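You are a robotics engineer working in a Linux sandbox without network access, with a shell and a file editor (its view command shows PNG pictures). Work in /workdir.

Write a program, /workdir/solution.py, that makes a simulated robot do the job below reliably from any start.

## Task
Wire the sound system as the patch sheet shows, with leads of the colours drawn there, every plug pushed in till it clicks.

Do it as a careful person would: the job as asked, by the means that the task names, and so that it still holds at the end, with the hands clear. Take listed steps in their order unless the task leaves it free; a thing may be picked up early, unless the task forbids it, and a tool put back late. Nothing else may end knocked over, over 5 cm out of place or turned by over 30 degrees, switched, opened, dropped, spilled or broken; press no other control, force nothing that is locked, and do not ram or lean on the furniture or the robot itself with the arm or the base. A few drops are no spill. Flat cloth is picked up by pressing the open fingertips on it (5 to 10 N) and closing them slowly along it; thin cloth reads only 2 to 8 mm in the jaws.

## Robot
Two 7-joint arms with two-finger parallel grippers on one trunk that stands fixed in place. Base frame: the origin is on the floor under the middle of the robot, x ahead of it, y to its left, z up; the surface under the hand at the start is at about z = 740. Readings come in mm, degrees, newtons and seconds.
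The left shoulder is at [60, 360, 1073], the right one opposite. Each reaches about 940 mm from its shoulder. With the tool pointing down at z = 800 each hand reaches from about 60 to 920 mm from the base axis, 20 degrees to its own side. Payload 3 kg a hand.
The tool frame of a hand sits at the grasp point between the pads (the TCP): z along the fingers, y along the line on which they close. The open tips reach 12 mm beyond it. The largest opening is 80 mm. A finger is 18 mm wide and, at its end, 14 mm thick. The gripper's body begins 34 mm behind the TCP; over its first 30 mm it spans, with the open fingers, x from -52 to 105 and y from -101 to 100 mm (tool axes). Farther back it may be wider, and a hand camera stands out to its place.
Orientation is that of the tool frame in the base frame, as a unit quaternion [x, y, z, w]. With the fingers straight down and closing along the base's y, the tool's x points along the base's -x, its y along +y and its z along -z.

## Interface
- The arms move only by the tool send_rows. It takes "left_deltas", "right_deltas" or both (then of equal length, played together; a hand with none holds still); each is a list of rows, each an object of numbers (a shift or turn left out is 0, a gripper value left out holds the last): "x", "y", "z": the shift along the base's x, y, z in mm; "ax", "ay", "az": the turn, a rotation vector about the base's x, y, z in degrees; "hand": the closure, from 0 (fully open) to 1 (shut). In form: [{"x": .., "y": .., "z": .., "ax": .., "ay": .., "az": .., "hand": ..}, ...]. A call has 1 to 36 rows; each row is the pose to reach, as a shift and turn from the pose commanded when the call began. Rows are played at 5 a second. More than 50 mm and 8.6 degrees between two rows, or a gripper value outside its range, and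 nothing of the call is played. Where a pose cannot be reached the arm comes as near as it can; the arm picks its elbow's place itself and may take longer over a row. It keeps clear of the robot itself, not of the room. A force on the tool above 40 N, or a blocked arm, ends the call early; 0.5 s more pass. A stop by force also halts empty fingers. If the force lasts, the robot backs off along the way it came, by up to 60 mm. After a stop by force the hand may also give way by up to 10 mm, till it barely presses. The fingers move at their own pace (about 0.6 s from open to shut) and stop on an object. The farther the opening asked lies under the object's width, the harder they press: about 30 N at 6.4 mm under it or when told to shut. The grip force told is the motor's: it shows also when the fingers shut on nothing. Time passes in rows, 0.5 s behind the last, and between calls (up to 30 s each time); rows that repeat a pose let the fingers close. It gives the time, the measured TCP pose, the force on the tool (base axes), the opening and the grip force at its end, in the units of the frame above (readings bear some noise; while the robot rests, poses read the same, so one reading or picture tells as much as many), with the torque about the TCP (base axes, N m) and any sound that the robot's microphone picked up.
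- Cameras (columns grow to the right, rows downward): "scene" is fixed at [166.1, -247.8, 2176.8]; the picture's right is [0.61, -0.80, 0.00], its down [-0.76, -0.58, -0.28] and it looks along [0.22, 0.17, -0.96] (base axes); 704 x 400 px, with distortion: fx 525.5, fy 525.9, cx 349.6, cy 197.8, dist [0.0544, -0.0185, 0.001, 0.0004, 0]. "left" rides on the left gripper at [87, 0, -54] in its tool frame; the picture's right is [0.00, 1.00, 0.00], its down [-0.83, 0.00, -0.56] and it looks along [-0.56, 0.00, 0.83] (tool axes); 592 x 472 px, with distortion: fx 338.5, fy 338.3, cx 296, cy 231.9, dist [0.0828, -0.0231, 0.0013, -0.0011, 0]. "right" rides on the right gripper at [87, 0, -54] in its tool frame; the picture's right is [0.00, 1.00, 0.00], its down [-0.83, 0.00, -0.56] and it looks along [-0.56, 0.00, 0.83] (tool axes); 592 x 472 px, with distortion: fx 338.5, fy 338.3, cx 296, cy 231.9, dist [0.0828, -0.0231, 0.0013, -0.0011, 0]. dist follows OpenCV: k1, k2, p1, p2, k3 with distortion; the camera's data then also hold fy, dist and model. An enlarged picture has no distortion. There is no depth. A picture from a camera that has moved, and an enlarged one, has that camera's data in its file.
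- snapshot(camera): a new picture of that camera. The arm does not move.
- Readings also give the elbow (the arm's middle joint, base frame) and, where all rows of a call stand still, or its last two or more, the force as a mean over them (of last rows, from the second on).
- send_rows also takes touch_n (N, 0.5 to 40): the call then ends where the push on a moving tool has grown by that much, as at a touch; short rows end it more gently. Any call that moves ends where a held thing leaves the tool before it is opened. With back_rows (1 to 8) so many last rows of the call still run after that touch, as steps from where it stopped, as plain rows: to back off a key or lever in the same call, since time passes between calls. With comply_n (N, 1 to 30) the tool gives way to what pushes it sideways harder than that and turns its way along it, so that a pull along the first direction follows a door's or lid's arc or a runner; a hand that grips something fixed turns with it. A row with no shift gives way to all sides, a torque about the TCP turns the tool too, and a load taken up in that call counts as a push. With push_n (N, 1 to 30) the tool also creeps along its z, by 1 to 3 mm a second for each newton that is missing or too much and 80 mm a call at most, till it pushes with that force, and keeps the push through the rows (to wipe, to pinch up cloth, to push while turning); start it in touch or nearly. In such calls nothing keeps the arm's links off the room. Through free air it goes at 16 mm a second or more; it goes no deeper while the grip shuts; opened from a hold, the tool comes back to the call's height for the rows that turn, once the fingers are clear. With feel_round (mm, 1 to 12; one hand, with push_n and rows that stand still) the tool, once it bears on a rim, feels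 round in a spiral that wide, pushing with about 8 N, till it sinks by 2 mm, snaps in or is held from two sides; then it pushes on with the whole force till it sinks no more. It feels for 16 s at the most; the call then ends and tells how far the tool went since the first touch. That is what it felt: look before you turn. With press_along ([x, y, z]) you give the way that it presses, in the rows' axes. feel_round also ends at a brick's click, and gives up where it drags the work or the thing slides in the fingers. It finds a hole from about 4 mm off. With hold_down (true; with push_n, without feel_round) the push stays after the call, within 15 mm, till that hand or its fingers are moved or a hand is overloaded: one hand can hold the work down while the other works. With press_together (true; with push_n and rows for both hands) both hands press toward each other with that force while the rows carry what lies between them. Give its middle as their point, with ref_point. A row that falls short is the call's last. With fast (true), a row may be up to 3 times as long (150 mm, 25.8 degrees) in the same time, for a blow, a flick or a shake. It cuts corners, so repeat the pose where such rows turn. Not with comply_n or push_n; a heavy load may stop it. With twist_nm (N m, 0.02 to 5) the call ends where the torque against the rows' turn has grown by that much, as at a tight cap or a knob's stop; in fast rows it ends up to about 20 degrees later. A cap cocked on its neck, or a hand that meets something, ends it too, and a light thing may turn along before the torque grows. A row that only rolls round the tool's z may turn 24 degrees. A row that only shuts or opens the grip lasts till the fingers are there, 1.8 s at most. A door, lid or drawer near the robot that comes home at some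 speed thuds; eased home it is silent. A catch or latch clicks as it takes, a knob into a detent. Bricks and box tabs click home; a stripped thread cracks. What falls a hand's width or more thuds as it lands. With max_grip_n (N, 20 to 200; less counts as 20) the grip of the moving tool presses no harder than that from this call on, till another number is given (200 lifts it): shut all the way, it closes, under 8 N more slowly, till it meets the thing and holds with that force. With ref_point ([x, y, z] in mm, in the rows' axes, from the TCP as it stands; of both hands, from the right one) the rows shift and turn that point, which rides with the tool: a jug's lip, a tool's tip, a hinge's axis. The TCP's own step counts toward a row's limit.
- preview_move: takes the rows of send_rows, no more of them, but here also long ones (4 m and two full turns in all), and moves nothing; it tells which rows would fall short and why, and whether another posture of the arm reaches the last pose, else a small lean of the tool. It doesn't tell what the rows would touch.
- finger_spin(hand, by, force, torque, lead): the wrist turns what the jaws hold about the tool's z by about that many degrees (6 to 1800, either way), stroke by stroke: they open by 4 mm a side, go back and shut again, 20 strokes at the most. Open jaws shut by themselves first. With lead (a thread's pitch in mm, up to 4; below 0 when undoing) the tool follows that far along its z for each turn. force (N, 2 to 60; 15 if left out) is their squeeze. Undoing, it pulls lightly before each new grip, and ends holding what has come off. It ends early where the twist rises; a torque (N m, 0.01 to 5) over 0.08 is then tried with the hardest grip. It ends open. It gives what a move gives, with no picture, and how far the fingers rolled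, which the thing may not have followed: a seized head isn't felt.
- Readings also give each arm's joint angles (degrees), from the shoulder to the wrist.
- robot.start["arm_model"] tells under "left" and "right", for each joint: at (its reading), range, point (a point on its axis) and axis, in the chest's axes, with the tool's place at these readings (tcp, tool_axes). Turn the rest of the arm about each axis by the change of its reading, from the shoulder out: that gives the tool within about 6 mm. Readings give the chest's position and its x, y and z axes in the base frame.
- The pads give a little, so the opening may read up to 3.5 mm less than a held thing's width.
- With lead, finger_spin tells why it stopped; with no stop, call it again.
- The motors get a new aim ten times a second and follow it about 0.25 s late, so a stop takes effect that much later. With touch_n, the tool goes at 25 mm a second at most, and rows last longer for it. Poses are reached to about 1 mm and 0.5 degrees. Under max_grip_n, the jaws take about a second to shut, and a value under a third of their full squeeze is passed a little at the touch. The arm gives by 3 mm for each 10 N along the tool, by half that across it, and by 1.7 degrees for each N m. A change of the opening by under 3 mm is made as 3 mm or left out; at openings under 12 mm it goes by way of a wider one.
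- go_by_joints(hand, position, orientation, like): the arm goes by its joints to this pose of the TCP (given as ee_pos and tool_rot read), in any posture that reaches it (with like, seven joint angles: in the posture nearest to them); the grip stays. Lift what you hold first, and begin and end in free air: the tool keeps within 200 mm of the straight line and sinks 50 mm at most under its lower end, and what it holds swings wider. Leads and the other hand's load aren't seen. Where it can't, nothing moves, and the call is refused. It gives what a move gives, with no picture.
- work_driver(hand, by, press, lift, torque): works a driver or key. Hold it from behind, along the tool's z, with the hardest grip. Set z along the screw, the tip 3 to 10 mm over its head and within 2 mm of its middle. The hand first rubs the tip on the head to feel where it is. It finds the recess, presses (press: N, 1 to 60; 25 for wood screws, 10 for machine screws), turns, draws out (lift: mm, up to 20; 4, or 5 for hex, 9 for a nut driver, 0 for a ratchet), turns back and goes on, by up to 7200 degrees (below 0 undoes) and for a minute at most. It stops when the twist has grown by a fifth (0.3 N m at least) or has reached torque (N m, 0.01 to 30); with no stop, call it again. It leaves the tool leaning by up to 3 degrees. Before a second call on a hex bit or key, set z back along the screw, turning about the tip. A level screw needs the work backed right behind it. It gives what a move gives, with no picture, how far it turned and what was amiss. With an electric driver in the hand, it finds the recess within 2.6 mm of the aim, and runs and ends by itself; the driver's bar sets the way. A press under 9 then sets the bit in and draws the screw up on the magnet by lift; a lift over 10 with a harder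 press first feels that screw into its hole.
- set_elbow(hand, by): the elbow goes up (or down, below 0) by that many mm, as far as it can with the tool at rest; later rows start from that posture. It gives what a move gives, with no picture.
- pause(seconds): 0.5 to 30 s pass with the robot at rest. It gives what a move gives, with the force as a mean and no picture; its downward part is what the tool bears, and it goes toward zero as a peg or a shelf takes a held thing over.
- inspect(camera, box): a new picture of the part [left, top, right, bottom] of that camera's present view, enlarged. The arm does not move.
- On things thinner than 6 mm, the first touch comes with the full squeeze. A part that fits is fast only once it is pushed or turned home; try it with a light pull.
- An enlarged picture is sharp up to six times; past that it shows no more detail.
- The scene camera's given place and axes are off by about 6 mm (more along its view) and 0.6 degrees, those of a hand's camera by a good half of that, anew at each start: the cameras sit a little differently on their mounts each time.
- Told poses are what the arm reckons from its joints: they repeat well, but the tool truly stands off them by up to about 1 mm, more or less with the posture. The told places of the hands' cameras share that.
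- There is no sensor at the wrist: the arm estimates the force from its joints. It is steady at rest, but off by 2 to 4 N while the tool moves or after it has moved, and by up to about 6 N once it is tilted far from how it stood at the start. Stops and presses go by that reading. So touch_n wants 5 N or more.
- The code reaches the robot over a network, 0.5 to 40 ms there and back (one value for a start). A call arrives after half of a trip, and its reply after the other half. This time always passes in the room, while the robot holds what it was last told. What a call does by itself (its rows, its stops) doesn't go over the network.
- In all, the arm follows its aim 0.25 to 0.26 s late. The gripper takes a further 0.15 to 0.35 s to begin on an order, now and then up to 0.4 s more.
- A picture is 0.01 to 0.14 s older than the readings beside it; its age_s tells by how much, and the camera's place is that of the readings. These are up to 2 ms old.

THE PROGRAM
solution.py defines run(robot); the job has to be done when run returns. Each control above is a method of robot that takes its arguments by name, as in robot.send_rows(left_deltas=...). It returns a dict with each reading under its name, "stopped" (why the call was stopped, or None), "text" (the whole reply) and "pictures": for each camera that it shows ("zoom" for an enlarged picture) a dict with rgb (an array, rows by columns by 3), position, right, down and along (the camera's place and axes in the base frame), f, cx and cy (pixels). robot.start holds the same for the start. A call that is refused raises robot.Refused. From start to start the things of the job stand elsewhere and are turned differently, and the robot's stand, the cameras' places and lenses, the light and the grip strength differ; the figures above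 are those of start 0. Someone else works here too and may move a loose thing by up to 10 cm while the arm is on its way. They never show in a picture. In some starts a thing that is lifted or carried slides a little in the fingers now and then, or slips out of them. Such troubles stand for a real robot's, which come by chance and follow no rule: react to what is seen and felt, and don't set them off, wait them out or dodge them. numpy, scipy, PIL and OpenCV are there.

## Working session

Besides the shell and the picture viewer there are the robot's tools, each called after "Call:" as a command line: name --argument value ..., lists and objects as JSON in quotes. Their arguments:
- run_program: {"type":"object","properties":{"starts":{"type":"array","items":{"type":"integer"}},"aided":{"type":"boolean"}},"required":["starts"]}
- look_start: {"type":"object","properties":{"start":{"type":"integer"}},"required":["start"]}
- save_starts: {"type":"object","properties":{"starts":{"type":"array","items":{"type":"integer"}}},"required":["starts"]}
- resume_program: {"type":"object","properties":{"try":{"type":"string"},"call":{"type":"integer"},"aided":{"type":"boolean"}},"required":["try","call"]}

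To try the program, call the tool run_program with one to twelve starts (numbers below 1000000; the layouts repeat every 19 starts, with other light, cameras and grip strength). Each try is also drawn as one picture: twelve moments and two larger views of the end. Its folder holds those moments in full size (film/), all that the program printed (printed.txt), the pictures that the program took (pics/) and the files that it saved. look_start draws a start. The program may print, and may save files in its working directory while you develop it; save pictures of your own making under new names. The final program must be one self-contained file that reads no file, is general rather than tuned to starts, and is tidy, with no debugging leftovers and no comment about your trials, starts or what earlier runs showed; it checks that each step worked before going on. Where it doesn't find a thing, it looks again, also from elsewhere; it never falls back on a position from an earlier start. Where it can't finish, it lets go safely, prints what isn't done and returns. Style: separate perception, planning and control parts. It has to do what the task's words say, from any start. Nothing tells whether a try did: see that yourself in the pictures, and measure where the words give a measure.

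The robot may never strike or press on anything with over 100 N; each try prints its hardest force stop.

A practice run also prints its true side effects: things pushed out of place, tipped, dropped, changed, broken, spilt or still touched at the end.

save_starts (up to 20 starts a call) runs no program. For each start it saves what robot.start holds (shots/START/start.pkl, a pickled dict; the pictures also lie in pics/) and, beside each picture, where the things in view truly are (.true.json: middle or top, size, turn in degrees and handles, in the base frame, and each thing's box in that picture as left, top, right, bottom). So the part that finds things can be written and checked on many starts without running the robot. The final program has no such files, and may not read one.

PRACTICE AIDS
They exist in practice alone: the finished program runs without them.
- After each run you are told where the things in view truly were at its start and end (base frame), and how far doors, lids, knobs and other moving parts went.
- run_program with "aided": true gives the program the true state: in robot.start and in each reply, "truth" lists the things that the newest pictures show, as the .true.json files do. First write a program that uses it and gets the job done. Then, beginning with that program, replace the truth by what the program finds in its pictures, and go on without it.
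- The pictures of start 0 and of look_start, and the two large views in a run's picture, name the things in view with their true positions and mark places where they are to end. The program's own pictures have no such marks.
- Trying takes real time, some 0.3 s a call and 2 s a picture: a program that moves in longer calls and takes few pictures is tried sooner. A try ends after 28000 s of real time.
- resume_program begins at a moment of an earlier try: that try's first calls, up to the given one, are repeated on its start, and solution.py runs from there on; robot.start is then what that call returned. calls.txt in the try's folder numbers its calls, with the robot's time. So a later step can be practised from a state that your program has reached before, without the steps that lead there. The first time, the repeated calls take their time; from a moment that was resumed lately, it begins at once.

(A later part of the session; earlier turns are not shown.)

```bash
cd /workdir && awk '/^SCAN 7/,/^SCAN 10/' runs/013_start101/log.txt | cut -c1-250; echo; awk '/^GRASP/,/^PUSH/' runs/013_start101/log.txt | head -16 | cut -c1-330
```

```text
SCAN 7 0 [] [(413, 218, -3, 1.75), (408, 151, -2, 1.5)] -> [([1, 0], 2.6, 416)] 20.0
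STEP 0 (1, 1) right [408. 151. 746.] -2 0.65 stuck 0
   t103.6 l n1 [ 429.1  147.4 1069.1] e[ 0.6  0.  -0.1] r[0.1 0.1 0. ] F[2.4, -1.3, 0.0] w79.5 j[11, -7, 14, 124, 12, 86, 21]  
   t105.7 l n8 [ 459.9  510.1 1073.1] e[0.3 0.2 0.3] r[-0.2 -0.2 -0.3] F[0.4, -1.9, 1.3] w79.5 j[-8, -21, -12, 140, -5, 60, -17]  
   t109.2 r n15 [308.6  86.8 957.8] e[-0.9 -0.5 -0.5] r[0.2 0.1 0.1] F[-0.1, -0.3, 0.0] w80.1 j[40, 3, 21, 134, -1, 44, 17]  
   t112.4 r n13 [308.4 216.8 957.8] e[-0.4  0.3 -0.1] r[-0.1 -0.3 -0.1] F[-0.4, -1.1, 0.8] w80.1 j[54, 21, 14, 108, -7, 52, 116]  
   t114.8 r n8 [395.5 151.9 975.9] e[-0.3 -1.  -0.1] r[ 0.4 -0.  -0.3] F[-0.5, -1.1, -1.5] w80.1 j[33, 28, 20, 95, 14, 76, 47]  
CLOSE 8 []
GRASP 0 True [ 0. -1.  0.] -2 1.64 0 Grasp(position=array([406.5 , 149.81, 754.5 ]), yaw=-4.0, tilt=12, opening=28, along=-2, hover=18.0, gate=array([ 1.26, 17.96,  0.  ]))
   t118.2 r n6 [538.4  82.7 904.4] e[-0.7 -0.5 -0.2] r[ 0.2 -0.1 -0.3] F[-0.7, -0.9, -0.3] w80.1 j[37, 27, 7, 109, -14, 39, 53]  
locate (1, 1) [1, 2, 3, 4] [0.7 0.7 0. ] 0.1
   t120.3 r n5 [407.8 167.8 872. ] e[-1.1  0.1 -0.2] r[ 0.1 -0.1 -0. ] F[0.3, -1.0, 0.8] w0.0 j[53, 28, 5, 113, -22, 36, 79]  
   t121.2 r n2 [407.8 167.8 821. ] e[-0.7  0.2  0.7] r[ 0.1 -0.1 -0. ] F[-0.8, -0.9, 0.5] w0.0 j[54, 34, 3, 112, -24, 31, 82]  
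   t124.4 r n13 [407.8 167.8 771. ] e[-0.8 -0.1 -0.4] r[0.1 0.1 0.1] F[-0.9, 0.0, 0.2] w0.0 j[56, 40, 1, 110, -26, 26, 84] {'touch_n': 9.0} 
   t125.7 r n4 [406.5 149.8 771. ] e[-0.3 -0.1  0.2] r[0.1 0.1 0.1] F[-0.9, -1.0, 1.0] w0.0 j[55, 38, 1, 114, -27, 24, 84] {'touch_n': 12.0} 
   t126.9 r n1 [406.5 149.8 771. ] e[-0.2 -0.2  0.2] r[0.1 0.1 0.1] F[-0.9, -1.0, 1.0] w27.9 j[55, 38, 1, 114, -27, 24, 84]  
   t128.6 r n6 [406.5 149.8 754.5] e[-1.   0.3 -0.6] r[0.1 0.1 0.1] F[-0.3, -0.7, 0.5] w27.9 j[56, 40, 0, 113, -27, 23, 85] {'touch_n': 9.0} 
   t129.7 r n1 [406.5 149.8 754.5] e[-0.5 -0.5 -0.6] r[0.1 0.1 0.1] F[-0.4, -0.6, 0.4] w15.0 j[56, 40, 0, 113, -27, 23, 84]  
   t131.3 r n5 [407.8 167.8 757.9] e[-0.4 -0.4 -0.1] r[0.1 0.1 0.1] F[-0.7, -0.7, 0.4] w15.0 j[56, 42, 1, 109, -26, 25, 84] {'touch_n': 12.0} 
   t133.6 r n9 [516.3  83.4 822. ] e[-1.1  0.3  0. ] r[ 0.1  0.1 -0.2] F[-0.8, -0.8, 0.8] w15.0 j[42, 33, 3, 114, -23, 26, 64]  
   t135.0 r n4 [533.3  83.4 791.9] e[-0.4 -0.  -0.1] r[ 0.1 -0.1 -0.3] F[-1.7, -0.5, 1.0] w15.0 j[41, 39, 2, 110, -23, 24, 63]  
   t140.6 r n4 [533.3  83.4 791.9] e[38.9  0.2  0.8] r[-0.2  2.7 -0.2] F[-1.9, -1.2, 0.2] w15.0 j[37, 43, 5, 101, -19, 31, 56] {'push_n': 25.0, 'feel_round': 4.0} ['the right tool went since the first touch: [20.3, 0.3, 0.6]', 'heard: snap', 'stopped
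PUSH (1, 1) True True [3.9 0.2 0.8] [-0.    0.08  0.4 ]
   t141.8 r n1 [572.2  83.6 792.7] e[-0.2  0.1  0.2] r[0. 0. 0.] F[-1.1, -0.2, 0.2] w24.9 j[37, 43, 5, 101, -19, 31, 56]  
   t142.5 r n1 [569.2  83.6 817.7] e[-0.  -0.1 -1. ] r[-0.   0.   0.1] F[-1.4, -0.1, 0.5] w24.9 j[36, 40, 6, 103, -18, 32, 56]  
   t143.6 r n2 [569.2  83.6 872. ] e[-0.  -0.2 -0.5] r[-0.  -0.1  0. ] F[-1.6, -1.0, 0.0] w24.9 j[36, 34, 7, 104, -17, 37, 54]  
   t145.6 r n7 [ 429.1  150.8 1069.1] e[ 0.1 -1.2 -5.3] r[-1.4 -0.3 -0.2] F[3.4, -1.5, -12.9] w79.8 j[33, 27, 20, 83, 9, 88, 51]  
SCAN 10 0 [(1, 1)] [(592, 76, 0, 1.0), (550, 290, 0, 1.25)] -> [([0, -1], 25.0, 328)] -27.1
SCAN 70 0 [(1, 1)] [(598, 89, 0, 1.0), (279, -239, 96, 1.52)] -> [([0, 1], 30.0, 479)] 3.5
   t674.6 r n10 [ 409.6 -336.7 1069.1] e[-0.2 -0.1 -0.3] r[ 0.2 -0.   0.1] F[-1.0, -1.9, -0.4] w80.1 j[15, -19, -11, 136, -1, 87, 5]  
SCAN 71 0 [(1, 1)] [(594, 129, 0, 1.0), (278, -230, 102, 1.66), (319, -249, 87, 1.43), (370, -252, 84, 1.41)] -> [([0, 1], 30.0, 960)] 4.5
   t681.0 r n13 [ 409.1  183.3 1069.1] e[ 0.1  0.4 -0.1] r[ 0.2 -0.   0.3] F[-1.0, -1.6, -0.8] w80.1 j[40, 29, 15, 79, 13, 88, 52]  
SCAN 72 0 [(1, 1)] [(594, 73, 0, 1.0)] -> [([0, -1], 25.0, 12)] -10.0
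STEP 0 (0, 2) right [ 278. -230.  746.] 102 1.15 stuck 1
   t685.5 r n13 [ 273.1 -309.1  972.3] e[0.1 0.1 0.2] r[-0.  -0.  -0.1] F[-0.4, -1.4, 0.5] w80.1 j[61, -70, -45, 174, -47, 86, -18]  
   t689.7 r n20 [ 261.1 -175.9  957.8] e[  2.9 -13.    2.3] r[-0.3  2.  15.9] F[-0.9, -0.1, -0.8] w80.1 j[65, -49, -32, 173, -27, 56, 119]  ['right hand out of reach, approached as far as the arm can: row 18 (row 18: joint 4, 7 at its end (1 is at th
   t692.3 r n10 [ 307.  -264.6  975.9] e[-0.1 -0.2  0. ] r[ 0.3  0.1 -0.1] F[-0.9, -1.6, 0.1] w80.1 j[79, -52, -64, 155, -27, 84, 48]  
CLOSE 73 []
GRASP inf True [ 2.  -0.3  0. ] -1 1.45 None None
FETCH None
   t694.5 r n1 [ 307.  -264.6  975.9] e[ 0.  -0.3  0. ] r[ 0.4  0.1 -0.4] F[-0.8, -1.6, 0.1] w80.1 j[79, -52, -64, 155, -27, 84, 48]  
   t696.5 r n7 [ 460.1 -509.9 1073.1] e[-0.6 -0.6  0.2] r[0.3 0.6 0. ] F[0.0, -0.4, 0.7] w80.1 j[61, -63, -64, 135, -52, 88, 22]  
   t699.4 l n8 [552.4 258.9 986.9] e[-0.2  1.  -0.2] r[ 0.3  0.  -0.3] F[2.0, -1.3, -1.4] w80.1 j[16, 12, -6, 114, 5, 78, 7]  
   seat 1 [-8. -4.] 0.0
   t701.0 l n5 [566.5 105.9 986.9] e[0.  0.5 0. ] r[-0.   0.2 -0.2] F[1.8, 0.5, 0.7] w80.1 j[23, 21, 0, 100, 9, 81, 20]  
   seat 0 [-4.5 -4. ] 0.0
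   seat 1 [-8. -4.] 0.0
SEATS {(0, 1): None, (1, 0): None, (1, 1): None}
   t703.7 l n6 [525.1 259.3 904.4] e[0.2 0.2 0.6] r[ 0.1  0.1 -0.2] F[-1.4, -0.4, 0.1] w80.1 j[18, 2, -6, 147, -4, 23, 14]  
locate (0, 1) [] [0. 0. 0.] -1.0
   t705.5 l n5 [529.4 238.1 904.4] e[-0.3 -0.1  0.1] r[ 0.2 -0.1  0.2] F[-0.1, 1.5, -0.3] w80.1 j[21, 4, -6, 144, -11, 26, 49]  
locate (0, 1) [] [0. 0. 0.] -1.0
   t708.0 l n8 [530.1 280.5 904.4] e[ 0.4  0.  -0.1] r[-0.2 -0.1  0.2] F[-0.5, -0.9, -0.8] w80.1 j[14, 2, -5, 147, 6, 23, -22]  
locate (0, 1) [] [0. 0. 0.] -1.0
   t709.9 l n5 [ 427.7  261.  1005.6] e[-0.6  0.   0.2] r[-0.  -0.2 -0.3] F[2.1, -0.1, -1.3] w80.1 j[16, -24, -1, 154, -1, 50, 14]  
locate (0, 1) [] [0. 0. 0.] -1.0
   t712.5 l n6 [539.1 128.4 904.4] e[-0.2 -0.5 -0.6] r[ 0.1  0.3 -0.1] F[-1.5, 1.7, 0.1] w80.1 j[20, 10, 6, 136, -10, 28, 34]  
locate (1, 0) [] [0. 0. 0.] 0.1
   t714.4 l n5 [543.8 107.2 904.4] e[-0.5  0.6 -0.4] r[-0.1  0.2  0.1] F[-1.1, -0.3, 0.6] w80.1 j[26, 12, 2, 131, -13, 32, 64]  
locate (1, 0) [] [0. 0. 0.] 0.1
   t716.9 l n8 [543.8 149.6 904.4] e[-0.6 -0.3  0.2] r[0.  0.1 0. ] F[0.2, -2.1, 2.2] w80.1 j[13, 9, 10, 138, -3, 26, 1]  
locate (1, 0) [] [0. 0. 0.] 0.1
   t718.7 l n5 [ 441.8  128.3 1005.6] e[-0.7  0.1 -0.3] r[ 0.1  0.  -0.1] F[0.3, -1.4, -0.6] w80.1 j[17, -13, 14, 143, 4, 50, 28]  
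locate (1, 0) [] [0. 0. 0.] 0.1
   t721.1 l n5 [539.1  83.4 904.4] e[-0.5 -0.1 -0.8] r[ 0.2 -0.   0.1] F[-0.9, 0.7, 0.4] w80.1 j[17, 13, 13, 131, -14, 30, 42]  
locate (1, 1) [] [0. 0. 0.] 0.1
   t722.9 l n5 [543.9  62.2 904.4] e[-0.3 -0.3 -0. ] r[0.1 0.  0.1] F[0.4, -0.5, -0.8] w80.1 j[24, 16, 9, 126, -16, 35, 70]  
locate (1, 1) [] [0. 0. 0.] 0.1
   t725.4 l n8 [543.8 104.6 904.4] e[ 0.3  0.1 -0.2] r[ 0.1 -0.2 -0.1] F[-0.5, -3.2, -1.3] w80.1 j[10, 12, 18, 134, -9, 27, 10]  
locate (1, 1) [] [0. 0. 0.] 0.1
   t727.2 l n5 [ 441.8   83.3 1005.6] e[-0.2 -0.8 -0.2] r[ 0.   0.  -0.2] F[0.6, -1.1, -1.1] w80.1 j[14, -9, 22, 138, 4, 50, 33]  
locate (1, 1) [] [0. 0. 0.] 0.1
   t729.7 l n6 [552.4 258.9 986.9] e[-0.5  0.1 -0.3] r[0.1 0.  0.1] F[1.5, 0.2, 1.2] w80.1 j[2, 12, 8, 114, 2, 78, 9]  
   seat 1 [-8. -4.] 0.0
   t731.5 l n5 [566.5 105.9 986.9] e[-0.4  0.2  0.4] r[-0.1 -0.2 -0. ] F[0.8, -0.8, -0.9] w80.1 j[11, 21, 14, 101, 5, 80, 23]  
   seat 0 [-4.5  4. ] 0.0
   seat 1 [-8. -4.] 0.0
SEATS {(0, 1): None, (1, 0): None, (1, 1): None}
   t733.4 l n6 [525.1 259.3 904.4] e[-0.1 -0.  -0.1] r[ 0.1 -0.1 -0.2] F[-0.2, -0.8, 0.7] w80.1 j[5, 2, 7, 147, -5, 23, 16]  
locate (0, 1) [] [0. 0. 0.] -1.0
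   t735.2 l n5 [529.4 238.1 904.4] e[-0.1  0.3 -0.2] r[ 0.3 -0.1 -0.2] F[-0.7, 0.7, -0.1] w80.1 j[8, 4, 7, 144, -13, 26, 50]  
locate (0, 1) [] [0. 0. 0.] -1.0
   t737.7 l n8 [530.1 280.5 904.4] e[-0.2 -0.3 -0.4] r[-0.2 -0.1 -0.1] F[-0.3, -0.5, -0.6] w80.1 j[2, 2, 8, 147, 5, 23, -21]  
locate (0, 1) [] [0. 0. 0.] -1.0
   t739.5 l n5 [ 427.7  261.  1005.6] e[-0.4 -0.7 -0.2] r[ 0.1 -0.1  0.2] F[1.9, -0.7, 1.2] w80.1 j[3, -25, 12, 154, 7, 50, 9]  
locate (0, 1) [] [0. 0. 0.] -1.0
   t742.1 l n6 [539.1 128.4 904.4] e[-0.2 -0.6 -0.3] r[-0.   0.2  0.1] F[-1.0, 0.9, 0.0] w80.1 j[5, 11, 20, 136, -15, 28, 38]  
locate (1, 0) [] [0. 0. 0.] 0.1
   t743.9 l n5 [543.8 107.2 904.4] e[-0.8 -0.1 -0. ] r[-0.2  0.1 -0.1] F[-0.7, 2.0, -0.1] w80.1 j[12, 13, 16, 131, -18, 33, 68]  
locate (1, 0) [] [0. 0. 0.] 0.1
   t746.3 l n8 [543.8 149.6 904.4] e[-0.2  0.4 -0.5] r[-0.1 -0.1 -0.2] F[-0.2, -1.9, 0.6] w80.1 j[-2, 10, 24, 138, -8, 26, 4]  
locate (1, 0) [] [0. 0. 0.] 0.1
   t748.2 l n5 [ 441.8  128.3 1005.6] e[-0.7 -0.2  0.1] r[-0.1 -0.  -0.1] F[2.0, -0.3, -0.2] w80.1 j[3, -14, 28, 143, 9, 50, 25]  
locate (1, 0) [] [0. 0. 0.] 0.1
   t750.4 l n5 [539.1  83.4 904.4] e[-0.4 -0.2 -0.5] r[ 0.2 -0.   0.1] F[-0.9, 1.0, 0.7] w80.1 j[3, 14, 27, 131, -21, 31, 46]  
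locate (1, 1) [] [0. 0. 0.] 0.1
   t752.2 l n5 [543.9  62.2 904.4] e[ 0.   0.1 -0.3] r[0.2 0.1 0.1] F[-1.3, 0.3, -0.9] w80.1 j[10, 17, 22, 126, -22, 36, 74]  
locate (1, 1) [] [0. 0. 0.] 0.1
   t754.7 l n8 [543.8 104.6 904.4] e[-0.2  0.4 -0. ] r[ 0.1 -0.1 -0.2] F[-0.8, -2.7, -0.6] w80.1 j[-7, 14, 34, 133, -18, 28, 16]  
locate (1, 1) [] [0. 0. 0.] 0.1
   t756.5 l n5 [ 441.8   83.3 1005.6] e[ 0.1 -0.4  0.1] r[-0.1 -0.1 -0.1] F[1.0, -0.4, 0.7] w80.1 j[-4, -11, 40, 138, 9, 50, 29]  
locate (1, 1) [] [0. 0. 0.] 0.1
   t759.3 l n6 [552.4 258.9 986.9] e[-0.4  0.3  0. ] r[0.1 0.  0.2] F[1.8, -1.2, 1.0] w80.1 j[-14, 13, 26, 114, -1, 78, 12]  
   seat 1 [-8. -4.] 0.0
   t761.1 l n5 [566.5 105.9 986.9] e[-0.2 -0.1 -0.4] r[ 0.3 -0.1 -0.2] F[1.3, -1.0, 0.4] w80.1 j[-5, 24, 32, 100, -2, 80, 28]  
   seat 0 [-8. -4.] 0.0
   seat 1 [-8. -4.] 0.0
SEATS {(0, 1): None, (1, 0): None, (1, 1): None}
   t763.1 l n6 [525.1 259.3 904.4] e[-0.2 -0.1 -0.2] r[ 0.1  0.1 -0.2] F[-0.7, -0.7, 1.3] w80.1 j[-15, 2, 26, 147, -7, 23, 17]  
locate (0, 1) [] [0. 0. 0.] -1.0
   t765.0 l n5 [529.4 238.1 904.4] e[-0.2 -0.4  0.2] r[0.3 0.1 0. ] F[-0.6, 1.0, -0.1] w80.1 j[-11, 4, 25, 144, -15, 27, 52]  
locate (0, 1) [] [0. 0. 0.] -1.0
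   t767.4 l n8 [530.1 280.5 904.4] e[-0.  -0.4 -0.2] r[-0.1  0.  -0.1] F[0.6, -1.0, 0.3] w80.1 j[-17, 2, 27, 147, 3, 23, -20]  
locate (0, 1) [] [0. 0. 0.] -1.0
   t769.2 l n5 [ 427.7  261.  1005.6] e[-0.6 -0.8  0.7] r[-0.1 -0.3 -0.1] F[0.6, -0.3, -1.0] w80.1 j[-14, -28, 30, 154, 18, 52, 1]  
locate (0, 1) [] [0. 0. 0.] -1.0
   t771.9 l n6 [539.1 128.4 904.4] e[-0.1 -0.3 -0.8] r[ 0.1  0.1 -0.1] F[-1.5, -0.5, 0.4] w80.1 j[-16, 14, 41, 135, -25, 30, 45]  
locate (1, 0) [] [0. 0. 0.] 0.1
   t773.7 l n5 [543.8 107.2 904.4] e[-1.  -0.  -0.3] r[0.1 0.1 0.1] F[-1.3, 1.7, 0.4] w80.1 j[-7, 15, 35, 130, -27, 35, 74]  
locate (1, 0) [] [0. 0. 0.] 0.1
   t776.2 l n8 [543.8 149.6 904.4] e[-0.2 -0.7  0.4] r[ 0.2 -0.   0.1] F[0.0, -2.6, 1.3] w80.1 j[-26, 14, 48, 137, -22, 27, 14]  
locate (1, 0) [] [0. 0. 0.] 0.1
   t778.0 l n5 [ 441.8  128.3 1005.6] e[-0.1 -0.2  0.1] r[-0.1 -0.   0.1] F[1.7, -1.1, -1.0] w80.1 j[-22, -20, 52, 142, 20, 52, 16]  
locate (1, 0) [] [0. 0. 0.] 0.1
   t780.4 l n5 [539.1  83.4 904.4] e[-0.5 -0.4 -0.3] r[ 0.1 -0.   0.1] F[-0.6, -1.2, 0.3] w80.1 j[-19, 20, 49, 130, -34, 34, 56]  
locate (1, 1) [] [0. 0. 0.] 0.1
   t782.3 l n5 [543.9  62.2 904.4] e[-0.1  0.1  0.3] r[-0.   0.1  0.1] F[-0.8, 0.2, 0.4] w80.1 j[-9, 21, 42, 125, -34, 40, 82]  
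locate (1, 1) [] [0. 0. 0.] 0.1
   t784.8 l n8 [543.8 104.6 904.4] e[0.2 0.1 0.3] r[-0.  -0.1 -0.2] F[-0.4, -2.4, -1.0] w80.1 j[-29, 21, 55, 132, -34, 32, 26]  
locate (1, 1) [] [0. 0. 0.] 0.1
   t786.6 l n5 [ 441.8   83.3 1005.6] e[-0.5 -0.1 -0.3] r[ 0.1 -0.2 -0.1] F[1.4, 0.6, 0.8] w80.1 j[-30, -19, 65, 138, 22, 53, 20]  
locate (1, 1) [] [0. 0. 0.] 0.1
   t789.4 l n6 [552.4 258.9 986.9] e[-0.6  0.4 -0.1] r[0. 0. 0.] F[1.3, 0.0, -0.2] w80.1 j[-42, 20, 56, 114, -10, 79, 19]  
   seat 1 [-8.  4.] 0.0
   t791.0 l n5 [566.5 105.9 986.9] e[-0.8 -0.1 -0.1] r[0.  0.  0.1] F[1.2, -1.8, -1.9] w80.1 j[-23, 32, 55, 100, -14, 82, 37]  
   seat 0 [-4.5  2. ] 0.0
   seat 1 [-8. -4.] 0.0
SEATS {(0, 1): None, (1, 0): None, (1, 1): None}
   t792.9 l n6 [525.1 259.3 904.4] e[-0.1 -0.4  0.1] r[ 0.2 -0.1 -0.2] F[-0.3, -1.4, 0.4] w80.1 j[-46, 4, 57, 147, -12, 23, 21]  
locate (0, 1) [] [0. 0. 0.] -1.0
   t794.8 l n5 [529.4 238.1 904.4] e[-0.6 -0.6  0.1] r[ 0.3 -0.1 -0.1] F[0.0, -0.5, 0.4] w80.1 j[-37, 6, 51, 144, -22, 28, 56]  
locate (0, 1) [] [0. 0. 0.] -1.0
   t797.2 l n8 [530.1 280.5 904.4] e[-0.6 -0.3  0.2] r[ 0.  -0.1  0. ] F[-0.9, -2.3, -1.4] w80.1 j[-57, 5, 65, 147, -6, 23, -13]  
locate (0, 1) [] [0. 0. 0.] -1.0
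   t799.1 l n5 [ 427.7  261.  1005.6] e[-0.  -0.6  0.1] r[ 0.1 -0.2 -0.2] F[1.3, -1.2, -0.2] w80.1 j[-37, -38, 52, 152, 35, 59, -13]  
locate (0, 1) [] [0. 0. 0.] -1.0
   t801.6 l n6 [539.1 128.4 904.4] e[-0.6  0.1 -0. ] r[-0.1  0.2 -0.1] F[-2.4, 0.0, 0.2] w80.1 j[-86, -26, 114, 134, 37, 33, 2]  
locate (1, 0) [] [0. 0. 0.] 0.1
   t803.4 l n5 [543.8 107.2 904.4] e[-0.5 -0.1 -0.1] r[ 0.1 -0.2  0.1] F[0.4, 1.6, 0.4] w80.1 j[-82, -34, 111, 129, 41, 40, 27]  
locate (1, 0) [] [0. 0. 0.] 0.1
   t805.8 l n8 [543.8 149.6 904.4] e[-0.3 -0.   0.2] r[ 0.2 -0.3 -0. ] F[-0.4, -0.7, -1.0] w80.1 j[-94, -19, 120, 136, 33, 30, -25]  
locate (1, 0) [] [0. 0. 0.] 0.1
   t807.7 l n5 [ 441.8  128.3 1005.6] e[-0.1 -0.3  0.1] r[-0.1 -0.  -0.1] F[-0.7, -2.2, -1.6] w80.1 j[-35, -28, 64, 141, 31, 56, 8]  
locate (1, 0) [] [0. 0. 0.] 0.1
   t810.1 l n5 [539.1  83.4 904.4] e[-0.1 -0.3  0.1] r[0.1 0.1 0.2] F[-0.5, 0.3, -0.3] w80.1 j[-86, -28, 118, 130, 36, 35, 7]  
locate (1, 1) [] [0. 0. 0.] 0.1
   t811.9 l n5 [543.9  62.2 904.4] e[-0.2 -0.6 -0.1] r[-0.   0.  -0.1] F[0.4, 1.5, -0.5] w80.1 j[-82, -37, 114, 124, 40, 42, 32]  
locate (1, 1) [] [0. 0. 0.] 0.1
   t814.4 l n8 [543.8 104.6 904.4] e[-0.1 -0.2 -0.1] r[ 0.2 -0.   0.1] F[-0.8, -1.4, 0.2] w80.1 j[-93, -22, 123, 132, 34, 32, -21]  
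locate (1, 1) [] [0. 0. 0.] 0.1
   t816.4 l n5 [ 441.8   83.3 1005.6] e[ 0.  -0.7  0.1] r[ 0.1 -0.1  0.2] F[0.5, -1.3, 0.8] w80.1 j[-35, -23, 69, 137, 26, 54, 17]  
locate (1, 1) [] [0. 0. 0.] 0.1
   t818.8 l n5 [ 429.3  -73.5 1069.1] e[-0.7 -0.7 -0.1] r[ 0.2 -0.  -0.1] F[3.8, -0.3, -0.6] w80.1 j[-84, -28, 116, 96, 37, 95, 26]  
UNWIND left [-83.7, -28.4, 116.0, 95.9, 37.3, 95.2, 25.7] [30.7, 15.3, 14.5, 97.9, 13.8, 85.5, 42.2] 822.8 [-0.3 -0.3 -0. ]
SCAN 82 0 [(1, 1)] [(591, 100, 0, 1.0)] -> [([0, -1], 25.0, 12)] -10.0
   t825.2 l n4 [ 379.4 -183.5 1069.1] e[-0.2 -0.7  0.1] r[0.1 0.1 0. ] F[1.5, -0.4, -1.1] w80.1 j[39, 25, 18, 85, 13, 85, 54]  
SCAN 83 0 [(1, 1)] [(596, 111, 0, 1.0), (323, -273, 83, 1.57), (373, -277, 85, 1.55), (278, -232, 99, 1.46)] -> [([0, 1], 30.0, 964)] 0.5
   t830.1 l n6 [ 379.2   36.5 1069.1] e[-0.1  0.2  0.2] r[0.  0.1 0.2] F[2.3, -2.7, 0.4] w80.1 j[26, -4, 12, 122, 16, 83, 34]  
SCAN 84 0 [(1, 1)] [(596, 88, 0, 1.0), (278, -237, 101, 1.55)] -> [([0, 1], 30.0, 476)] 4.0
   t832.4 l n1 [ 379.2   36.5 1069.1] e[-0.1 -0.3  0.1] r[0.1 0.1 0. ] F[2.5, -2.8, 0.3] w80.1 j[26, -4, 12, 122, 16, 83, 34]  
< truncated lines 171-192 >
...-249, 85, 1.43), (370, -251, 83, 1.43)] -> [([0, 1], 30.0, 960)] 4.2
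   t880.2 r n13 [ 409.1  183.3 1069.1] e[ 0.2  0.1 -0.6] r[ 0.  -0.   0.1] F[-0.2, -1.2, 0.6] w80.1 j[35, 29, 22, 79, 10, 88, 54]  
SCAN 92 0 [(1, 1)] [(594, 73, 0, 1.0)] -> [([0, -1], 25.0, 12)] -10.0
STEP 0 (0, 2) right [ 278. -230.  746.] 102 1.15 stuck 3
   t884.9 r n13 [ 273.1 -309.2  972.3] e[-0.2  0.3  0. ] r[-0.  -0.  -0.2] F[-1.3, -1.1, 0.0] w80.1 j[61, -70, -44, 174, -47, 86, -18]  
   t889.0 r n20 [ 261.1 -175.9  957.8] e[  2.9 -13.5   2.4] r[-0.3  1.9 15.6] F[-0.5, 0.0, 0.0] w80.1 j[65, -49, -32, 174, -27, 56, 119]  ['right hand out of reach, approached as far as the arm can: row 18 (row 18: joint 4, 7 at its end (1 is at the 
   t891.6 r n10 [ 307.  -264.7  975.9] e[-0.5  0.   0. ] r[ 0.2 -0.  -0.1] F[-0.9, -1.1, -0.2] w80.1 j[78, -51, -63, 155, -27, 84, 48]  
CLOSE 93 []
GRASP inf True [ 2.1 -0.9  0. ] 0 1.47 None None
FETCH None
   t895.1 r n7 [ 429.3  -73.5 1069.1] e[-0.1  0.7  0.1] r[0.  0.3 0.2] F[0.7, -1.7, -0.8] w80.1 j[126, -29, -84, 118, -10, 84, 50]  
UNWIND right [125.6, -28.7, -83.9, 117.8, -10.3, 84.2, 49.7] [29.0, -0.9, 3.4, 117.9, 13.0, 84.4, 28.5] 898.8 [0.3 0.1 0.1]
SCAN 94 0 [(1, 1)] [(592, 100, 0, 1.0)] -> [([0, -1], 25.0, 12)] -10.0
   t901.1 r n4 [ 379.4 -183.6 1069.1] e[-0.2 -0.3 -0. ] r[-0.1 -0.  -0. ] F[-0.8, -1.9, -1.6] w80.1 j[24, -17, -1, 135, 10, 85, 21]  
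SCAN 95 0 [(1, 1)] [(597, 112, 0, 1.0), (323, -274, 83, 1.59), (373, -277, 84, 1.56), (277, -232, 99, 1.45)] -> [([0, 1], 30.0, 971)] 0.6
   t906.0 r n6 [ 379.2   36.4 1069.1] e[ 0.1  0.5 -0.2] r[-0.2  0.1 -0. ] F[-1.2, -1.9, -0.8] w80.1 j[34, 4, 11, 112, 17, 82, 40]  
SCAN 96 0 [(1, 1)] [(597, 88, 0, 1.0), (278, -240, 102, 1.48)] -> [([0, 1], 30.0, 482)] 2.7
   t909.8 r n10 [ 409.6 -333.5 1069.1] e[-0.1 -0.3 -0.3] r[-0.1  0.1  0.1] F[-0.1, -2.4, -1.0] w80.1 j[16, -18, -12, 136, -1, 87, 6]  
SCAN 97 0 [(1, 1)] [(594, 129, 0, 1.0), (278, -230, 102, 1.63), (319, -249, 87, 1.44), (370, -252, 83, 1.42)] -> [([0, 1], 30.0, 958)] 3.8
   t916.0 r n13 [ 409.1  186.5 1069.1] e[-0.4 -0.3 -0. ] r[-0.2  0.1  0.1] F[-0.2, -1.9, -0.5] w80.1 j[41, 29, 14, 78, 13, 89, 52]  
SCAN 98 0 [(1, 1)] [(594, 72, 0, 1.0)] -> [([0, -1], 25.0, 12)] -10.0
STEP 0 (0, 2) right [ 278. -230.  746.] 102 1.15 stuck 4
   t920.6 r n13 [ 273.2 -309.1  972.3] e[ 0.7 -0.4  0. ] r[-0.   0.1 -0.1] F[-1.4, -1.6, 1.2] w80.1 j[61, -70, -44, 174, -47, 86, -18]  
   t924.8 r n20 [ 261.2 -175.9  957.8] e[  2.7 -13.3   2.1] r[-0.3  2.  15.6] F[-1.5, -1.6, 0.6] w80.1 j[65, -49, -32, 174, -27, 56, 119]  ['right hand out of reach, approached as far as the arm can: row 18 (row 18: joint 4, 7 at its end (1 is at the
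   t927.4 r n10 [ 307.1 -264.7  975.9] e[-0.4 -0.9  0. ] r[ 0.5  0.3 -0.1] F[-1.0, -1.9, -1.0] w80.1 j[79, -52, -64, 155, -27, 84, 48]  
CLOSE 99 []
GRASP inf True [ 1.5 -0.5  0. ] 0 1.52 None None
FETCH None
   t929.5 r n1 [ 307.1 -264.7  975.9] e[-0.4 -0.8  0. ] r[ 0.4  0.2 -0. ] F[-1.0, -1.9, -1.0] w80.1 j[79, -52, -64, 155, -27, 84, 48]  
   t931.4 r n7 [ 460.1 -509.9 1073.1] e[-0.5 -0.4 -0.4] r[0.2 0.5 0.3] F[-0.6, 0.1, -0.2] w80.1 j[61, -63, -64, 135, -53, 88, 22]  
   t933.6 l n8 [552.4 258.9 986.9] e[ 0.2 -0.5  0. ] r[0.3 0.1 0.1] F[0.9, -0.9, 1.1] w80.1 j[16, 12, -6, 114, 5, 79, 7]  
   seat 1 [-8. -4.] 0.0
   t935.2 l n5 [566.5 105.9 986.9] e[ 0.2 -0.2 -0.3] r[ 0.  -0.2  0.2] F[1.6, -0.6, -0.5] w80.1 j[23, 21, 1, 100, 9, 81, 21]  
   seat 0 [-4.5  2. ] 0.0
   seat 1 [-8. -4.] 0.0
SEATS {(0, 1): None, (1, 0): None, (1, 1): None}
   t937.1 l n6 [525.1 259.3 904.4] e[ 0.  -0.2 -0.7] r[-0.   0.1 -0.2] F[-0.1, -1.4, 0.9] w80.1 j[18, 2, -6, 147, -3, 23, 14]  
locate (0, 1) [] [0. 0. 0.] -1.0
   t939.0 l n5 [529.4 238.1 904.4] e[-0.  -0.7 -0.2] r[ 0.1  0.  -0.1] F[-0.8, 1.9, -0.3] w80.1 j[21, 4, -6, 144, -11, 26, 48]  
locate (0, 1) [] [0. 0. 0.] -1.0
   t941.5 l n8 [530.1 280.5 904.4] e[-0.4 -0.4 -0.2] r[-0.  -0.4  0.1] F[-1.5, -3.3, -1.0] w80.1 j[14, 2, -4, 147, 6, 23, -22]  
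locate (0, 1) [] [0. 0. 0.] -1.0
   t943.3 l n5 [ 427.7  261.  1005.6] e[-0.4 -0.2 -0.5] r[-0.  -0.1  0. ] F[0.2, -0.8, -1.0] w80.1 j[16, -24, 0, 154, 0, 50, 14]  
locate (0, 1) [] [0. 0. 0.] -1.0
   t946.0 l n6 [539.1 128.4 904.4] e[-0.1 -0.2 -0.4] r[ 0.  -0.  -0.1] F[0.4, 1.6, -0.5] w80.1 j[20, 10, 6, 136, -10, 27, 34]  
locate (1, 0) [] [0. 0. 0.] 0.1
   t947.9 l n5 [543.8 107.2 904.4] e[ 0.2 -0.5 -0. ] r[-0.  -0.1  0.2] F[-0.2, 2.0, 0.5] w80.1 j[25, 12, 3, 131, -13, 32, 64]  
locate (1, 0) [] [0. 0. 0.] 0.1
   t950.3 l n8 [543.8 149.6 904.4] e[-0.2 -0.2 -0.4] r[-0.  -0.2  0. ] F[0.3, -4.0, 0.6] w80.1 j[12, 9, 11, 138, -3, 25, 1]  
locate (1, 0) [] [0. 0. 0.] 0.1
   t952.1 l n5 [ 441.8  128.3 1005.6] e[-0.3 -0.1  0. ] r[-0.2 -0.3 -0.1] F[0.3, -1.6, 0.1] w80.1 j[17, -13, 14, 143, 4, 49, 28]  
locate (1, 0) [] [0. 0. 0.] 0.1
   t954.5 l n5 [539.1  83.4 904.4] e[-0.2 -0.3 -0.3] r[ 0.   0.1 -0.3] F[-0.6, -1.0, -0.5] w80.1 j[17, 13, 14, 131, -14, 30, 41]  
locate (1, 1) [] [0. 0. 0.] 0.1
   t956.4 l n5 [543.9  62.2 904.4] e[-0.4  0.1  0.1] r[-0.1 -0.  -0.1] F[0.5, 2.3, -0.4] w80.1 j[23, 16, 9, 126, -16, 35, 70]  
locate (1, 1) [] [0. 0. 0.] 0.1
   t958.8 l n8 [543.8 104.6 904.4] e[ 0.3 -0.1 -0.3] r[-0.1 -0.1 -0.1] F[-1.2, -0.7, -0.2] w80.1 j[9, 12, 18, 134, -9, 27, 9]  
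locate (1, 1) [] [0. 0. 0.] 0.1
   t960.7 l n5 [ 441.8   83.3 1005.6] e[-0.2 -0.3  0.1] r[ 0.1 -0.1  0.1] F[0.1, 0.9, -2.1] w80.1 j[13, -9, 22, 138, 4, 50, 33]  
locate (1, 1) [] [0. 0. 0.] 0.1
   t963.4 l n6 [552.4 258.9 986.9] e[-0.3  0.  -0.2] r[0.  0.1 0. ] F[3.3, -1.2, 0.4] w80.1 j[2, 12, 9, 114, 2, 78, 9]  
   seat 1 [-8. -4.] 0.0
   t965.1 l n5 [566.5 105.9 986.9] e[-0.9 -0.6 -0.5] r[-0.1  0.   0.2] F[2.3, -0.7, -0.3] w80.1 j[11, 22, 14, 101, 5, 80, 24]  
   seat 0 [-4.5 -3. ] 0.0
   seat 1 [-8. -4.] 0.0
SEATS {(0, 1): None, (1, 0): None, (1, 1): None}
   t967.0 l n6 [525.1 259.3 904.4] e[-0.4 -0.4  0.2] r[ 0.2 -0.1 -0.2] F[0.5, -0.2, -1.1] w80.1 j[4, 2, 8, 147, -5, 23, 16]  
locate (0, 1) [] [0. 0. 0.] -1.0
   t968.8 l n5 [529.4 238.1 904.4] e[-0.  -0.6 -0. ] r[ 0.1 -0.3  0.3] F[-0.4, 0.2, 0.0] w80.1 j[8, 4, 7, 144, -13, 26, 50]  
locate (0, 1) [] [0. 0. 0.] -1.0
   t971.2 l n8 [530.1 280.5 904.4] e[-0.3 -0.5 -0.4] r[ 0.1 -0.1 -0.1] F[-0.1, -1.3, 0.1] w80.1 j[1, 2, 9, 147, 5, 23, -21]  
locate (0, 1) [] [0. 0. 0.] -1.0
   t973.1 l n5 [ 427.7  261.  1005.6] e[-0.4  0.3  0. ] r[-0.1 -0.1 -0.2] F[1.1, -1.0, -0.7] w80.1 j[3, -25, 13, 154, 7, 50, 9]  
locate (0, 1) [] [0. 0. 0.] -1.0
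   t975.7 l n6 [539.1 128.4 904.4] e[-0.1 -0.3 -0.7] r[ 0.   0.3 -0.2] F[-0.2, -0.5, 1.2] w80.1 j[5, 11, 21, 136, -15, 28, 38]  
locate (1, 0) [] [0. 0. 0.] 0.1
   t977.6 l n5 [543.8 107.2 904.4] e[-0.6 -0.5 -0.2] r[ 0.1 -0.1 -0.2] F[0.7, 0.9, -0.3] w80.1 j[12, 13, 17, 131, -19, 33, 68]  
locate (1, 0) [] [0. 0. 0.] 0.1
   t980.0 l n8 [543.8 149.6 904.4] e[-0.2 -0.1 -0.4] r[-0.2 -0.2  0. ] F[-0.7, -1.8, 0.2] w80.1 j[-2, 10, 25, 138, -9, 25, 5]  
locate (1, 0) [] [0. 0. 0.] 0.1
   t981.9 l n5 [ 441.8  128.3 1005.6] e[ 0.1 -0.5  0.2] r[-0.1 -0.  -0.1] F[0.6, -0.5, -0.3] w80.1 j[2, -14, 28, 143, 9, 50, 25]  
locate (1, 0) [] [0. 0. 0.] 0.1
   t984.3 l n5 [539.1  83.4 904.4] e[-0.5 -0.1 -0.4] r[ 0.2 -0.  -0. ] F[0.1, -1.2, -0.1] w80.1 j[3, 14, 27, 131, -21, 31, 46]  
locate (1, 1) [] [0. 0. 0.] 0.1
   t986.1 l n5 [543.9  62.2 904.4] e[-0.2  0.5 -0.5] r[0.1 0.  0.2] F[0.1, 0.2, 0.8] w80.1 j[10, 17, 22, 126, -22, 36, 74]  
locate (1, 1) [] [0. 0. 0.] 0.1
   t988.6 l n8 [543.8 104.6 904.4] e[ 0.4 -0.1 -0.2] r[0.  0.1 0. ] F[-0.9, -1.4, -1.1] w80.1 j[-8, 14, 35, 133, -18, 28, 16]  
locate (1, 1) [] [0. 0. 0.] 0.1
   t990.4 l n5 [ 441.8   83.3 1005.6] e[-0.1 -1.  -0.4] r[0.  0.  0.2] F[1.9, -0.2, -0.2] w80.1 j[-5, -10, 40, 138, 9, 50, 30]  
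locate (1, 1) [] [0. 0. 0.] 0.1
   t993.2 l n6 [552.4 258.9 986.9] e[-0.2  0.3  0.1] r[ 0.1  0.1 -0.2] F[1.2, -0.4, -1.3] w80.1 j[-15, 13, 27, 114, -1, 78, 12]  
   seat 1 [-8. -4.] 0.0
   t995.0 l n5 [566.5 105.9 986.9] e[-0.4 -0.5 -0.4] r[ 0.  -0.2 -0.1] F[2.2, 0.1, -0.3] w80.1 j[-5, 24, 33, 101, -2, 80, 28]  
   seat 0 [-8. -4.] 0.0
   seat 1 [-8. -4.] 0.0
SEATS {(0, 1): None, (1, 0): None, (1, 1): None}
   t996.9 l n6 [525.1 259.3 904.4] e[ 0.   0.4 -0. ] r[ 0.2 -0.  -0.1] F[0.4, -1.6, -1.9] w80.1 j[-15, 2, 27, 147, -7, 23, 17]  
locate (0, 1) [] [0. 0. 0.] -1.0
   t998.7 l n5 [529.4 238.1 904.4] e[ 0.3 -0.4  0.2] r[0.3 0.1 0. ] F[-0.6, 0.3, 0.4] w80.1 j[-11, 4, 25, 144, -16, 27, 52]  
locate (0, 1) [] [0. 0. 0.] -1.0
   t1001.1 l n8 [530.1 280.5 904.4] e[-0.2 -0.4 -0.5] r[ 0.1 -0.   0.1] F[-1.1, -1.5, -1.1] w80.1 j[-18, 3, 27, 147, 3, 23, -19]  
locate (0, 1) [] [0. 0. 0.] -1.0
   t1003.0 l n5 [ 427.7  261.  1005.6] e[-0.5 -0.4  0. ] r[ 0.1 -0.   0. ] F[1.4, -1.1, 0.2] w80.1 j[-15, -28, 30, 154, 17, 52, 1]  
locate (0, 1) [] [0. 0. 0.] -1.0
   t1005.4 l n6 [539.1 128.4 904.4] e[-0.7  0.4 -0.2] r[ 0.3 -0.1 -0. ] F[-0.8, 0.5, -0.3] w80.1 j[-16, 13, 41, 135, -25, 30, 45]  
locate (1, 0) [] [0. 0. 0.] 0.1
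   t1007.2 l n5 [543.8 107.2 904.4] e[ 0.2 -0.3  0.2] r[ 0.1 -0.1  0.2] F[0.0, 0.7, -1.0] w80.1 j[-7, 15, 35, 130, -27, 35, 74]  
locate (1, 0) [] [0. 0. 0.] 0.1
   t1009.6 l n8 [543.8 149.6 904.4] e[-0.4 -0.3  0.2] r[ 0.  -0.  -0.3] F[-0.4, -0.9, 0.3] w80.1 j[-27, 14, 48, 137, -22, 27, 14]  
locate (1, 0) [] [0. 0. 0.] 0.1
   t1011.5 l n5 [ 441.8  128.3 1005.6] e[-0.6 -1.3  0.1] r[ 0.  -0.3  0.1] F[0.6, 0.9, -0.6] w80.1 j[-23, -21, 53, 142, 21, 52, 16]  
locate (1, 0) [] [0. 0. 0.] 0.1
   t1013.9 l n5 [539.1  83.4 904.4] e[ 0.2  0.3 -0. ] r[ 0.1  0.3 -0.2] F[-0.4, -0.4, -0.4] w80.1 j[-20, 20, 50, 130, -35, 35, 55]  
locate (1, 1) [] [0. 0. 0.] 0.1
   t1015.7 l n5 [543.9  62.2 904.4] e[ 0.2 -0.5 -0.6] r[0.2 0.1 0.1] F[-0.9, 1.4, 1.5] w80.1 j[-10, 22, 43, 124, -34, 40, 82]  
locate (1, 1) [] [0. 0. 0.] 0.1
   t1018.2 l n8 [543.8 104.6 904.4] e[-0.7 -0.3 -0. ] r[ 0.2 -0.1  0.1] F[0.1, -0.8, -0.6] w80.1 j[-29, 22, 56, 132, -35, 32, 28]  
locate (1, 1) [] [0. 0. 0.] 0.1
   t1020.1 l n5 [ 441.8   83.3 1005.6] e[-0.3 -1.1  0. ] r[0.1 0.  0.1] F[0.5, 0.6, -0.6] w80.1 j[-32, -20, 66, 137, 23, 53, 19]  
locate (1, 1) [] [0. 0. 0.] 0.1
   t1022.7 l n6 [552.4 258.9 986.9] e[-0.4  0.3  0.2] r[-0.   0.  -0.2] F[3.6, 0.3, 0.1] w80.1 j[-44, 20, 58, 114, -11, 80, 20]  
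   seat 1 [-4.5  4. ] 0.0
   t1024.4 l n5 [566.5 105.9 986.9] e[-0.8 -0.2 -0.2] r[ 0.2  0.1 -0.2] F[1.5, -0.9, -1.1] w80.1 j[-23, 33, 56, 100, -15, 82, 38]  
   seat 0 [-0.5 -4. ] 0.0
   seat 1 [-8. -4.] 0.0
SEATS {(0, 1): None, (1, 0): None, (1, 1): None}
   t1026.2 l n6 [525.1 259.3 904.4] e[-0.6  0.1 -0. ] r[-0.2 -0.  -0.1] F[-1.2, -1.8, 1.7] w80.1 j[-49, 4, 60, 147, -13, 23, 21]  
locate (0, 1) [] [0. 0. 0.] -1.0
   t1028.1 l n5 [529.4 238.1 904.4] e[-0.2 -0.4 -0.6] r[ 0.2 -0.   0. ] F[0.0, -1.3, -1.1] w80.1 j[-40, 7, 53, 144, -22, 28, 57]  
locate (0, 1) [] [0. 0. 0.] -1.0
   t1030.5 l n8 [530.1 280.5 904.4] e[-0.3 -0.2 -0.2] r[-0.2 -0.1  0. ] F[-1.9, -1.5, -0.9] w80.1 j[-63, 7, 70, 147, -10, 23, -10]  
locate (0, 1) [] [0. 0. 0.] -1.0
   t1032.6 l n5 [ 427.7  261.  1005.6] e[-0.9 -0.7  0.3] r[-0.  -0.1 -0.2] F[0.4, -0.8, -1.0] w80.1 j[-40, -41, 54, 152, 37, 60, -15]  
locate (0, 1) [] [0. 0. 0.] -1.0
   t1035.2 l n6 [539.1 128.4 904.4] e[-1.1 -0.3  0.3] r[ 0.1 -0.   0.1] F[-0.2, -0.1, 0.4] w80.1 j[-83, -29, 111, 134, 41, 35, -1]  
locate (1, 0) [] [0. 0. 0.] 0.1
   t1036.9 l n5 [543.8 107.2 904.4] e[-0.3 -0.1  0.3] r[ 0.  -0.1  0.1] F[-0.9, 0.8, -1.7] w80.1 j[-80, -38, 109, 129, 45, 42, 24]  
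locate (1, 0) [] [0. 0. 0.] 0.1
   t1039.4 l n8 [543.8 149.6 904.4] e[-0.3 -0.5 -0.2] r[ 0.2 -0.2 -0. ] F[0.0, -2.5, -0.3] w80.1 j[-90, -22, 116, 135, 39, 32, -28]  
locate (1, 0) [] [0. 0. 0.] 0.1
   t1041.1 l n5 [ 441.8  128.3 1005.6] e[-0.7 -0.1  0.2] r[-0.1 -0.   0.1] F[-1.3, -1.0, -1.4] w80.1 j[-38, -32, 67, 141, 35, 58, 5]  
locate (1, 0) [] [0. 0. 0.] 0.1
   t1043.5 l n5 [539.1  83.4 904.4] e[-0.2 -0.1  0.1] r[ 0.1 -0.   0.1] F[-0.2, -0.2, -1.5] w80.1 j[-83, -31, 115, 129, 41, 37, 4]  
locate (1, 1) [] [0. 0. 0.] 0.1
   t1045.3 l n5 [543.9  62.2 904.4] e[-0.5 -0.1 -0. ] r[-0.  -0.1  0.2] F[-0.1, 1.8, -1.7] w80.1 j[-80, -40, 112, 124, 44, 44, 30]  
locate (1, 1) [] [0. 0. 0.] 0.1
   t1047.8 l n8 [543.8 104.6 904.4] e[-0.4  0.1 -0.1] r[ 0.1 -0.1 -0.2] F[-0.4, -2.3, 0.2] w80.1 j[-90, -25, 119, 131, 39, 34, -24]  
locate (1, 1) [] [0. 0. 0.] 0.1
   t1049.6 l n5 [ 441.8   83.3 1005.6] e[-0.1 -0.2 -0.5] r[ 0.3 -0.1  0.1] F[1.0, 0.7, -0.8] w80.1 j[-39, -27, 72, 137, 31, 56, 13]  
locate (1, 1) [] [0. 0. 0.] 0.1
   t1051.9 l n5 [ 429.3  -73.5 1069.1] e[-0.6 -0.4  0.4] r[ 0.1 -0.2 -0.1] F[1.8, -0.7, 0.3] w80.1 j[-83, -29, 114, 96, 38, 96, 25]  
UNWIND left [-82.7, -29.1, 114.3, 96.0, 38.2, 95.6, 25.0] [31.2, 15.1, 14.0, 98.2, 13.9, 85.3, 42.1] 1055.9 [-0.3  0.3  0.1]
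SCAN 108 0 [(1, 1)] [(591, 100, 0, 1.0)] -> [([0, -1], 25.0, 12)] -10.0

GRASP 0 True [0.  0.3 0. ] 0 1.75 0 Grasp(position=array([516.48, 134.22, 754.5 ]), yaw=6.0, tilt=12, opening=28, along=-2, hover=0.0, gate=array([0., 0., 0.]))
   t42.8 l n6 [524.9 259.4 904.4] e[-0.4 -0.1  0.3] r[0.1 0.1 0. ] F[-0.2, -1.5, -0.4] w80.1 j[15, 2, -3, 147, -4, 23, 15]  
locate (0, 1) [0, 1, 2] [ 0.2 -0.1  0. ] -1.0
   t44.9 l n4 [516.5 134.2 872. ] e[-0.4 -0.4 -0.3] r[-0.  -0.1 -0.1] F[1.1, -0.5, -0.9] w27.6 j[27, 11, -2, 142, -20, 18, 50]  
   t45.9 l n2 [516.5 134.2 804.5] e[-0.3 -0.   0.4] r[-0.  -0.1 -0. ] F[-0.5, -0.3, 2.4] w27.6 j[30, 22, -6, 140, -26, 9, 56]  
   t49.0 l n13 [516.5 134.2 754.5] e[ 0.3 -0.1 -0.4] r[-0.  -0.1 -0.1] F[-0.4, -1.9, 1.6] w27.6 j[34, 31, -10, 137, -28, 2, 59] {'touch_n': 9.0} 
   t50.1 l n1 [516.5 134.2 754.5] e[ 0.3 -0.1 -0.5] r[-0.  -0.1 -0.1] F[-0.5, -1.9, 1.5] w14.7 j[34, 31, -10, 137, -28, 2, 59]  
   t52.5 l n9 [502.3 259.7 822. ] e[-0.1 -0.8 -0.5] r[-0.1  0.1  0.4] F[-0.6, -1.6, -0.1] w14.7 j[12, 14, -2, 152, -24, 3, 33]  
   t53.8 l n4 [519.3 259.4 792. ] e[ 0.1  0.2 -0.1] r[ 0.1  0.1 -0.1] F[-0.5, 0.0, 0.0] w14.7 j[13, 21, -5, 147, -25, 0, 33]  
   t61.2 l n4 [519.3 259.4 792. ] e[53.4 -2.4  0.6] r[0.3 3.5 0.2] F[-2.0, 0.9, 0.8] w14.7 j[4, 25, 5, 136, -20, 11, 26] {'push_n': 25.0, 'feel_round': 4.0} ['the left tool went since the first touch: [34.8, -2.2, 0.3]', 'heard: snap', 'stopped in row 4 (left hand): it sank and bears again, or is held from two sides; the command
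PUSH (0, 1) True True [18.4 -1.9  0.6] [-0.01 -0.77  0.3 ]
GRASP 0 True [-1.3  0.1  0. ] 0 1.7 0 Grasp(position=array([522.31,  77.55, 754.5 ]), yaw=-24.799999999999955, tilt=12, opening=28, along=-2, hover=0.0, gate=array([0., 0., 0.]))
   t79.4 l n6 [538.6 127.8 904.4] e[ 0.1 -0.1  0.2] r[ 0.1 -0.3  0.2] F[0.4, -0.4, 0.8] w79.8 j[13, 10, 13, 136, -13, 27, 37]  
locate (1, 0) [0, 1, 2, 3] [-0.2 -0.   0. ] 0.1
   t81.3 l n5 [522.3  77.5 872. ] e[ 0.4 -0.1 -0.1] r[-0.2 -0.4  0.1] F[0.0, -0.3, 0.7] w28.2 j[13, 16, 16, 137, -19, 16, 21]  
   t82.3 l n2 [522.3  77.5 804.5] e[ 0.2  0.5 -0.7] r[ 0.  -0.4 -0.4] F[-1.5, 1.2, 1.6] w28.2 j[18, 26, 10, 134, -30, 9, 30]  
```

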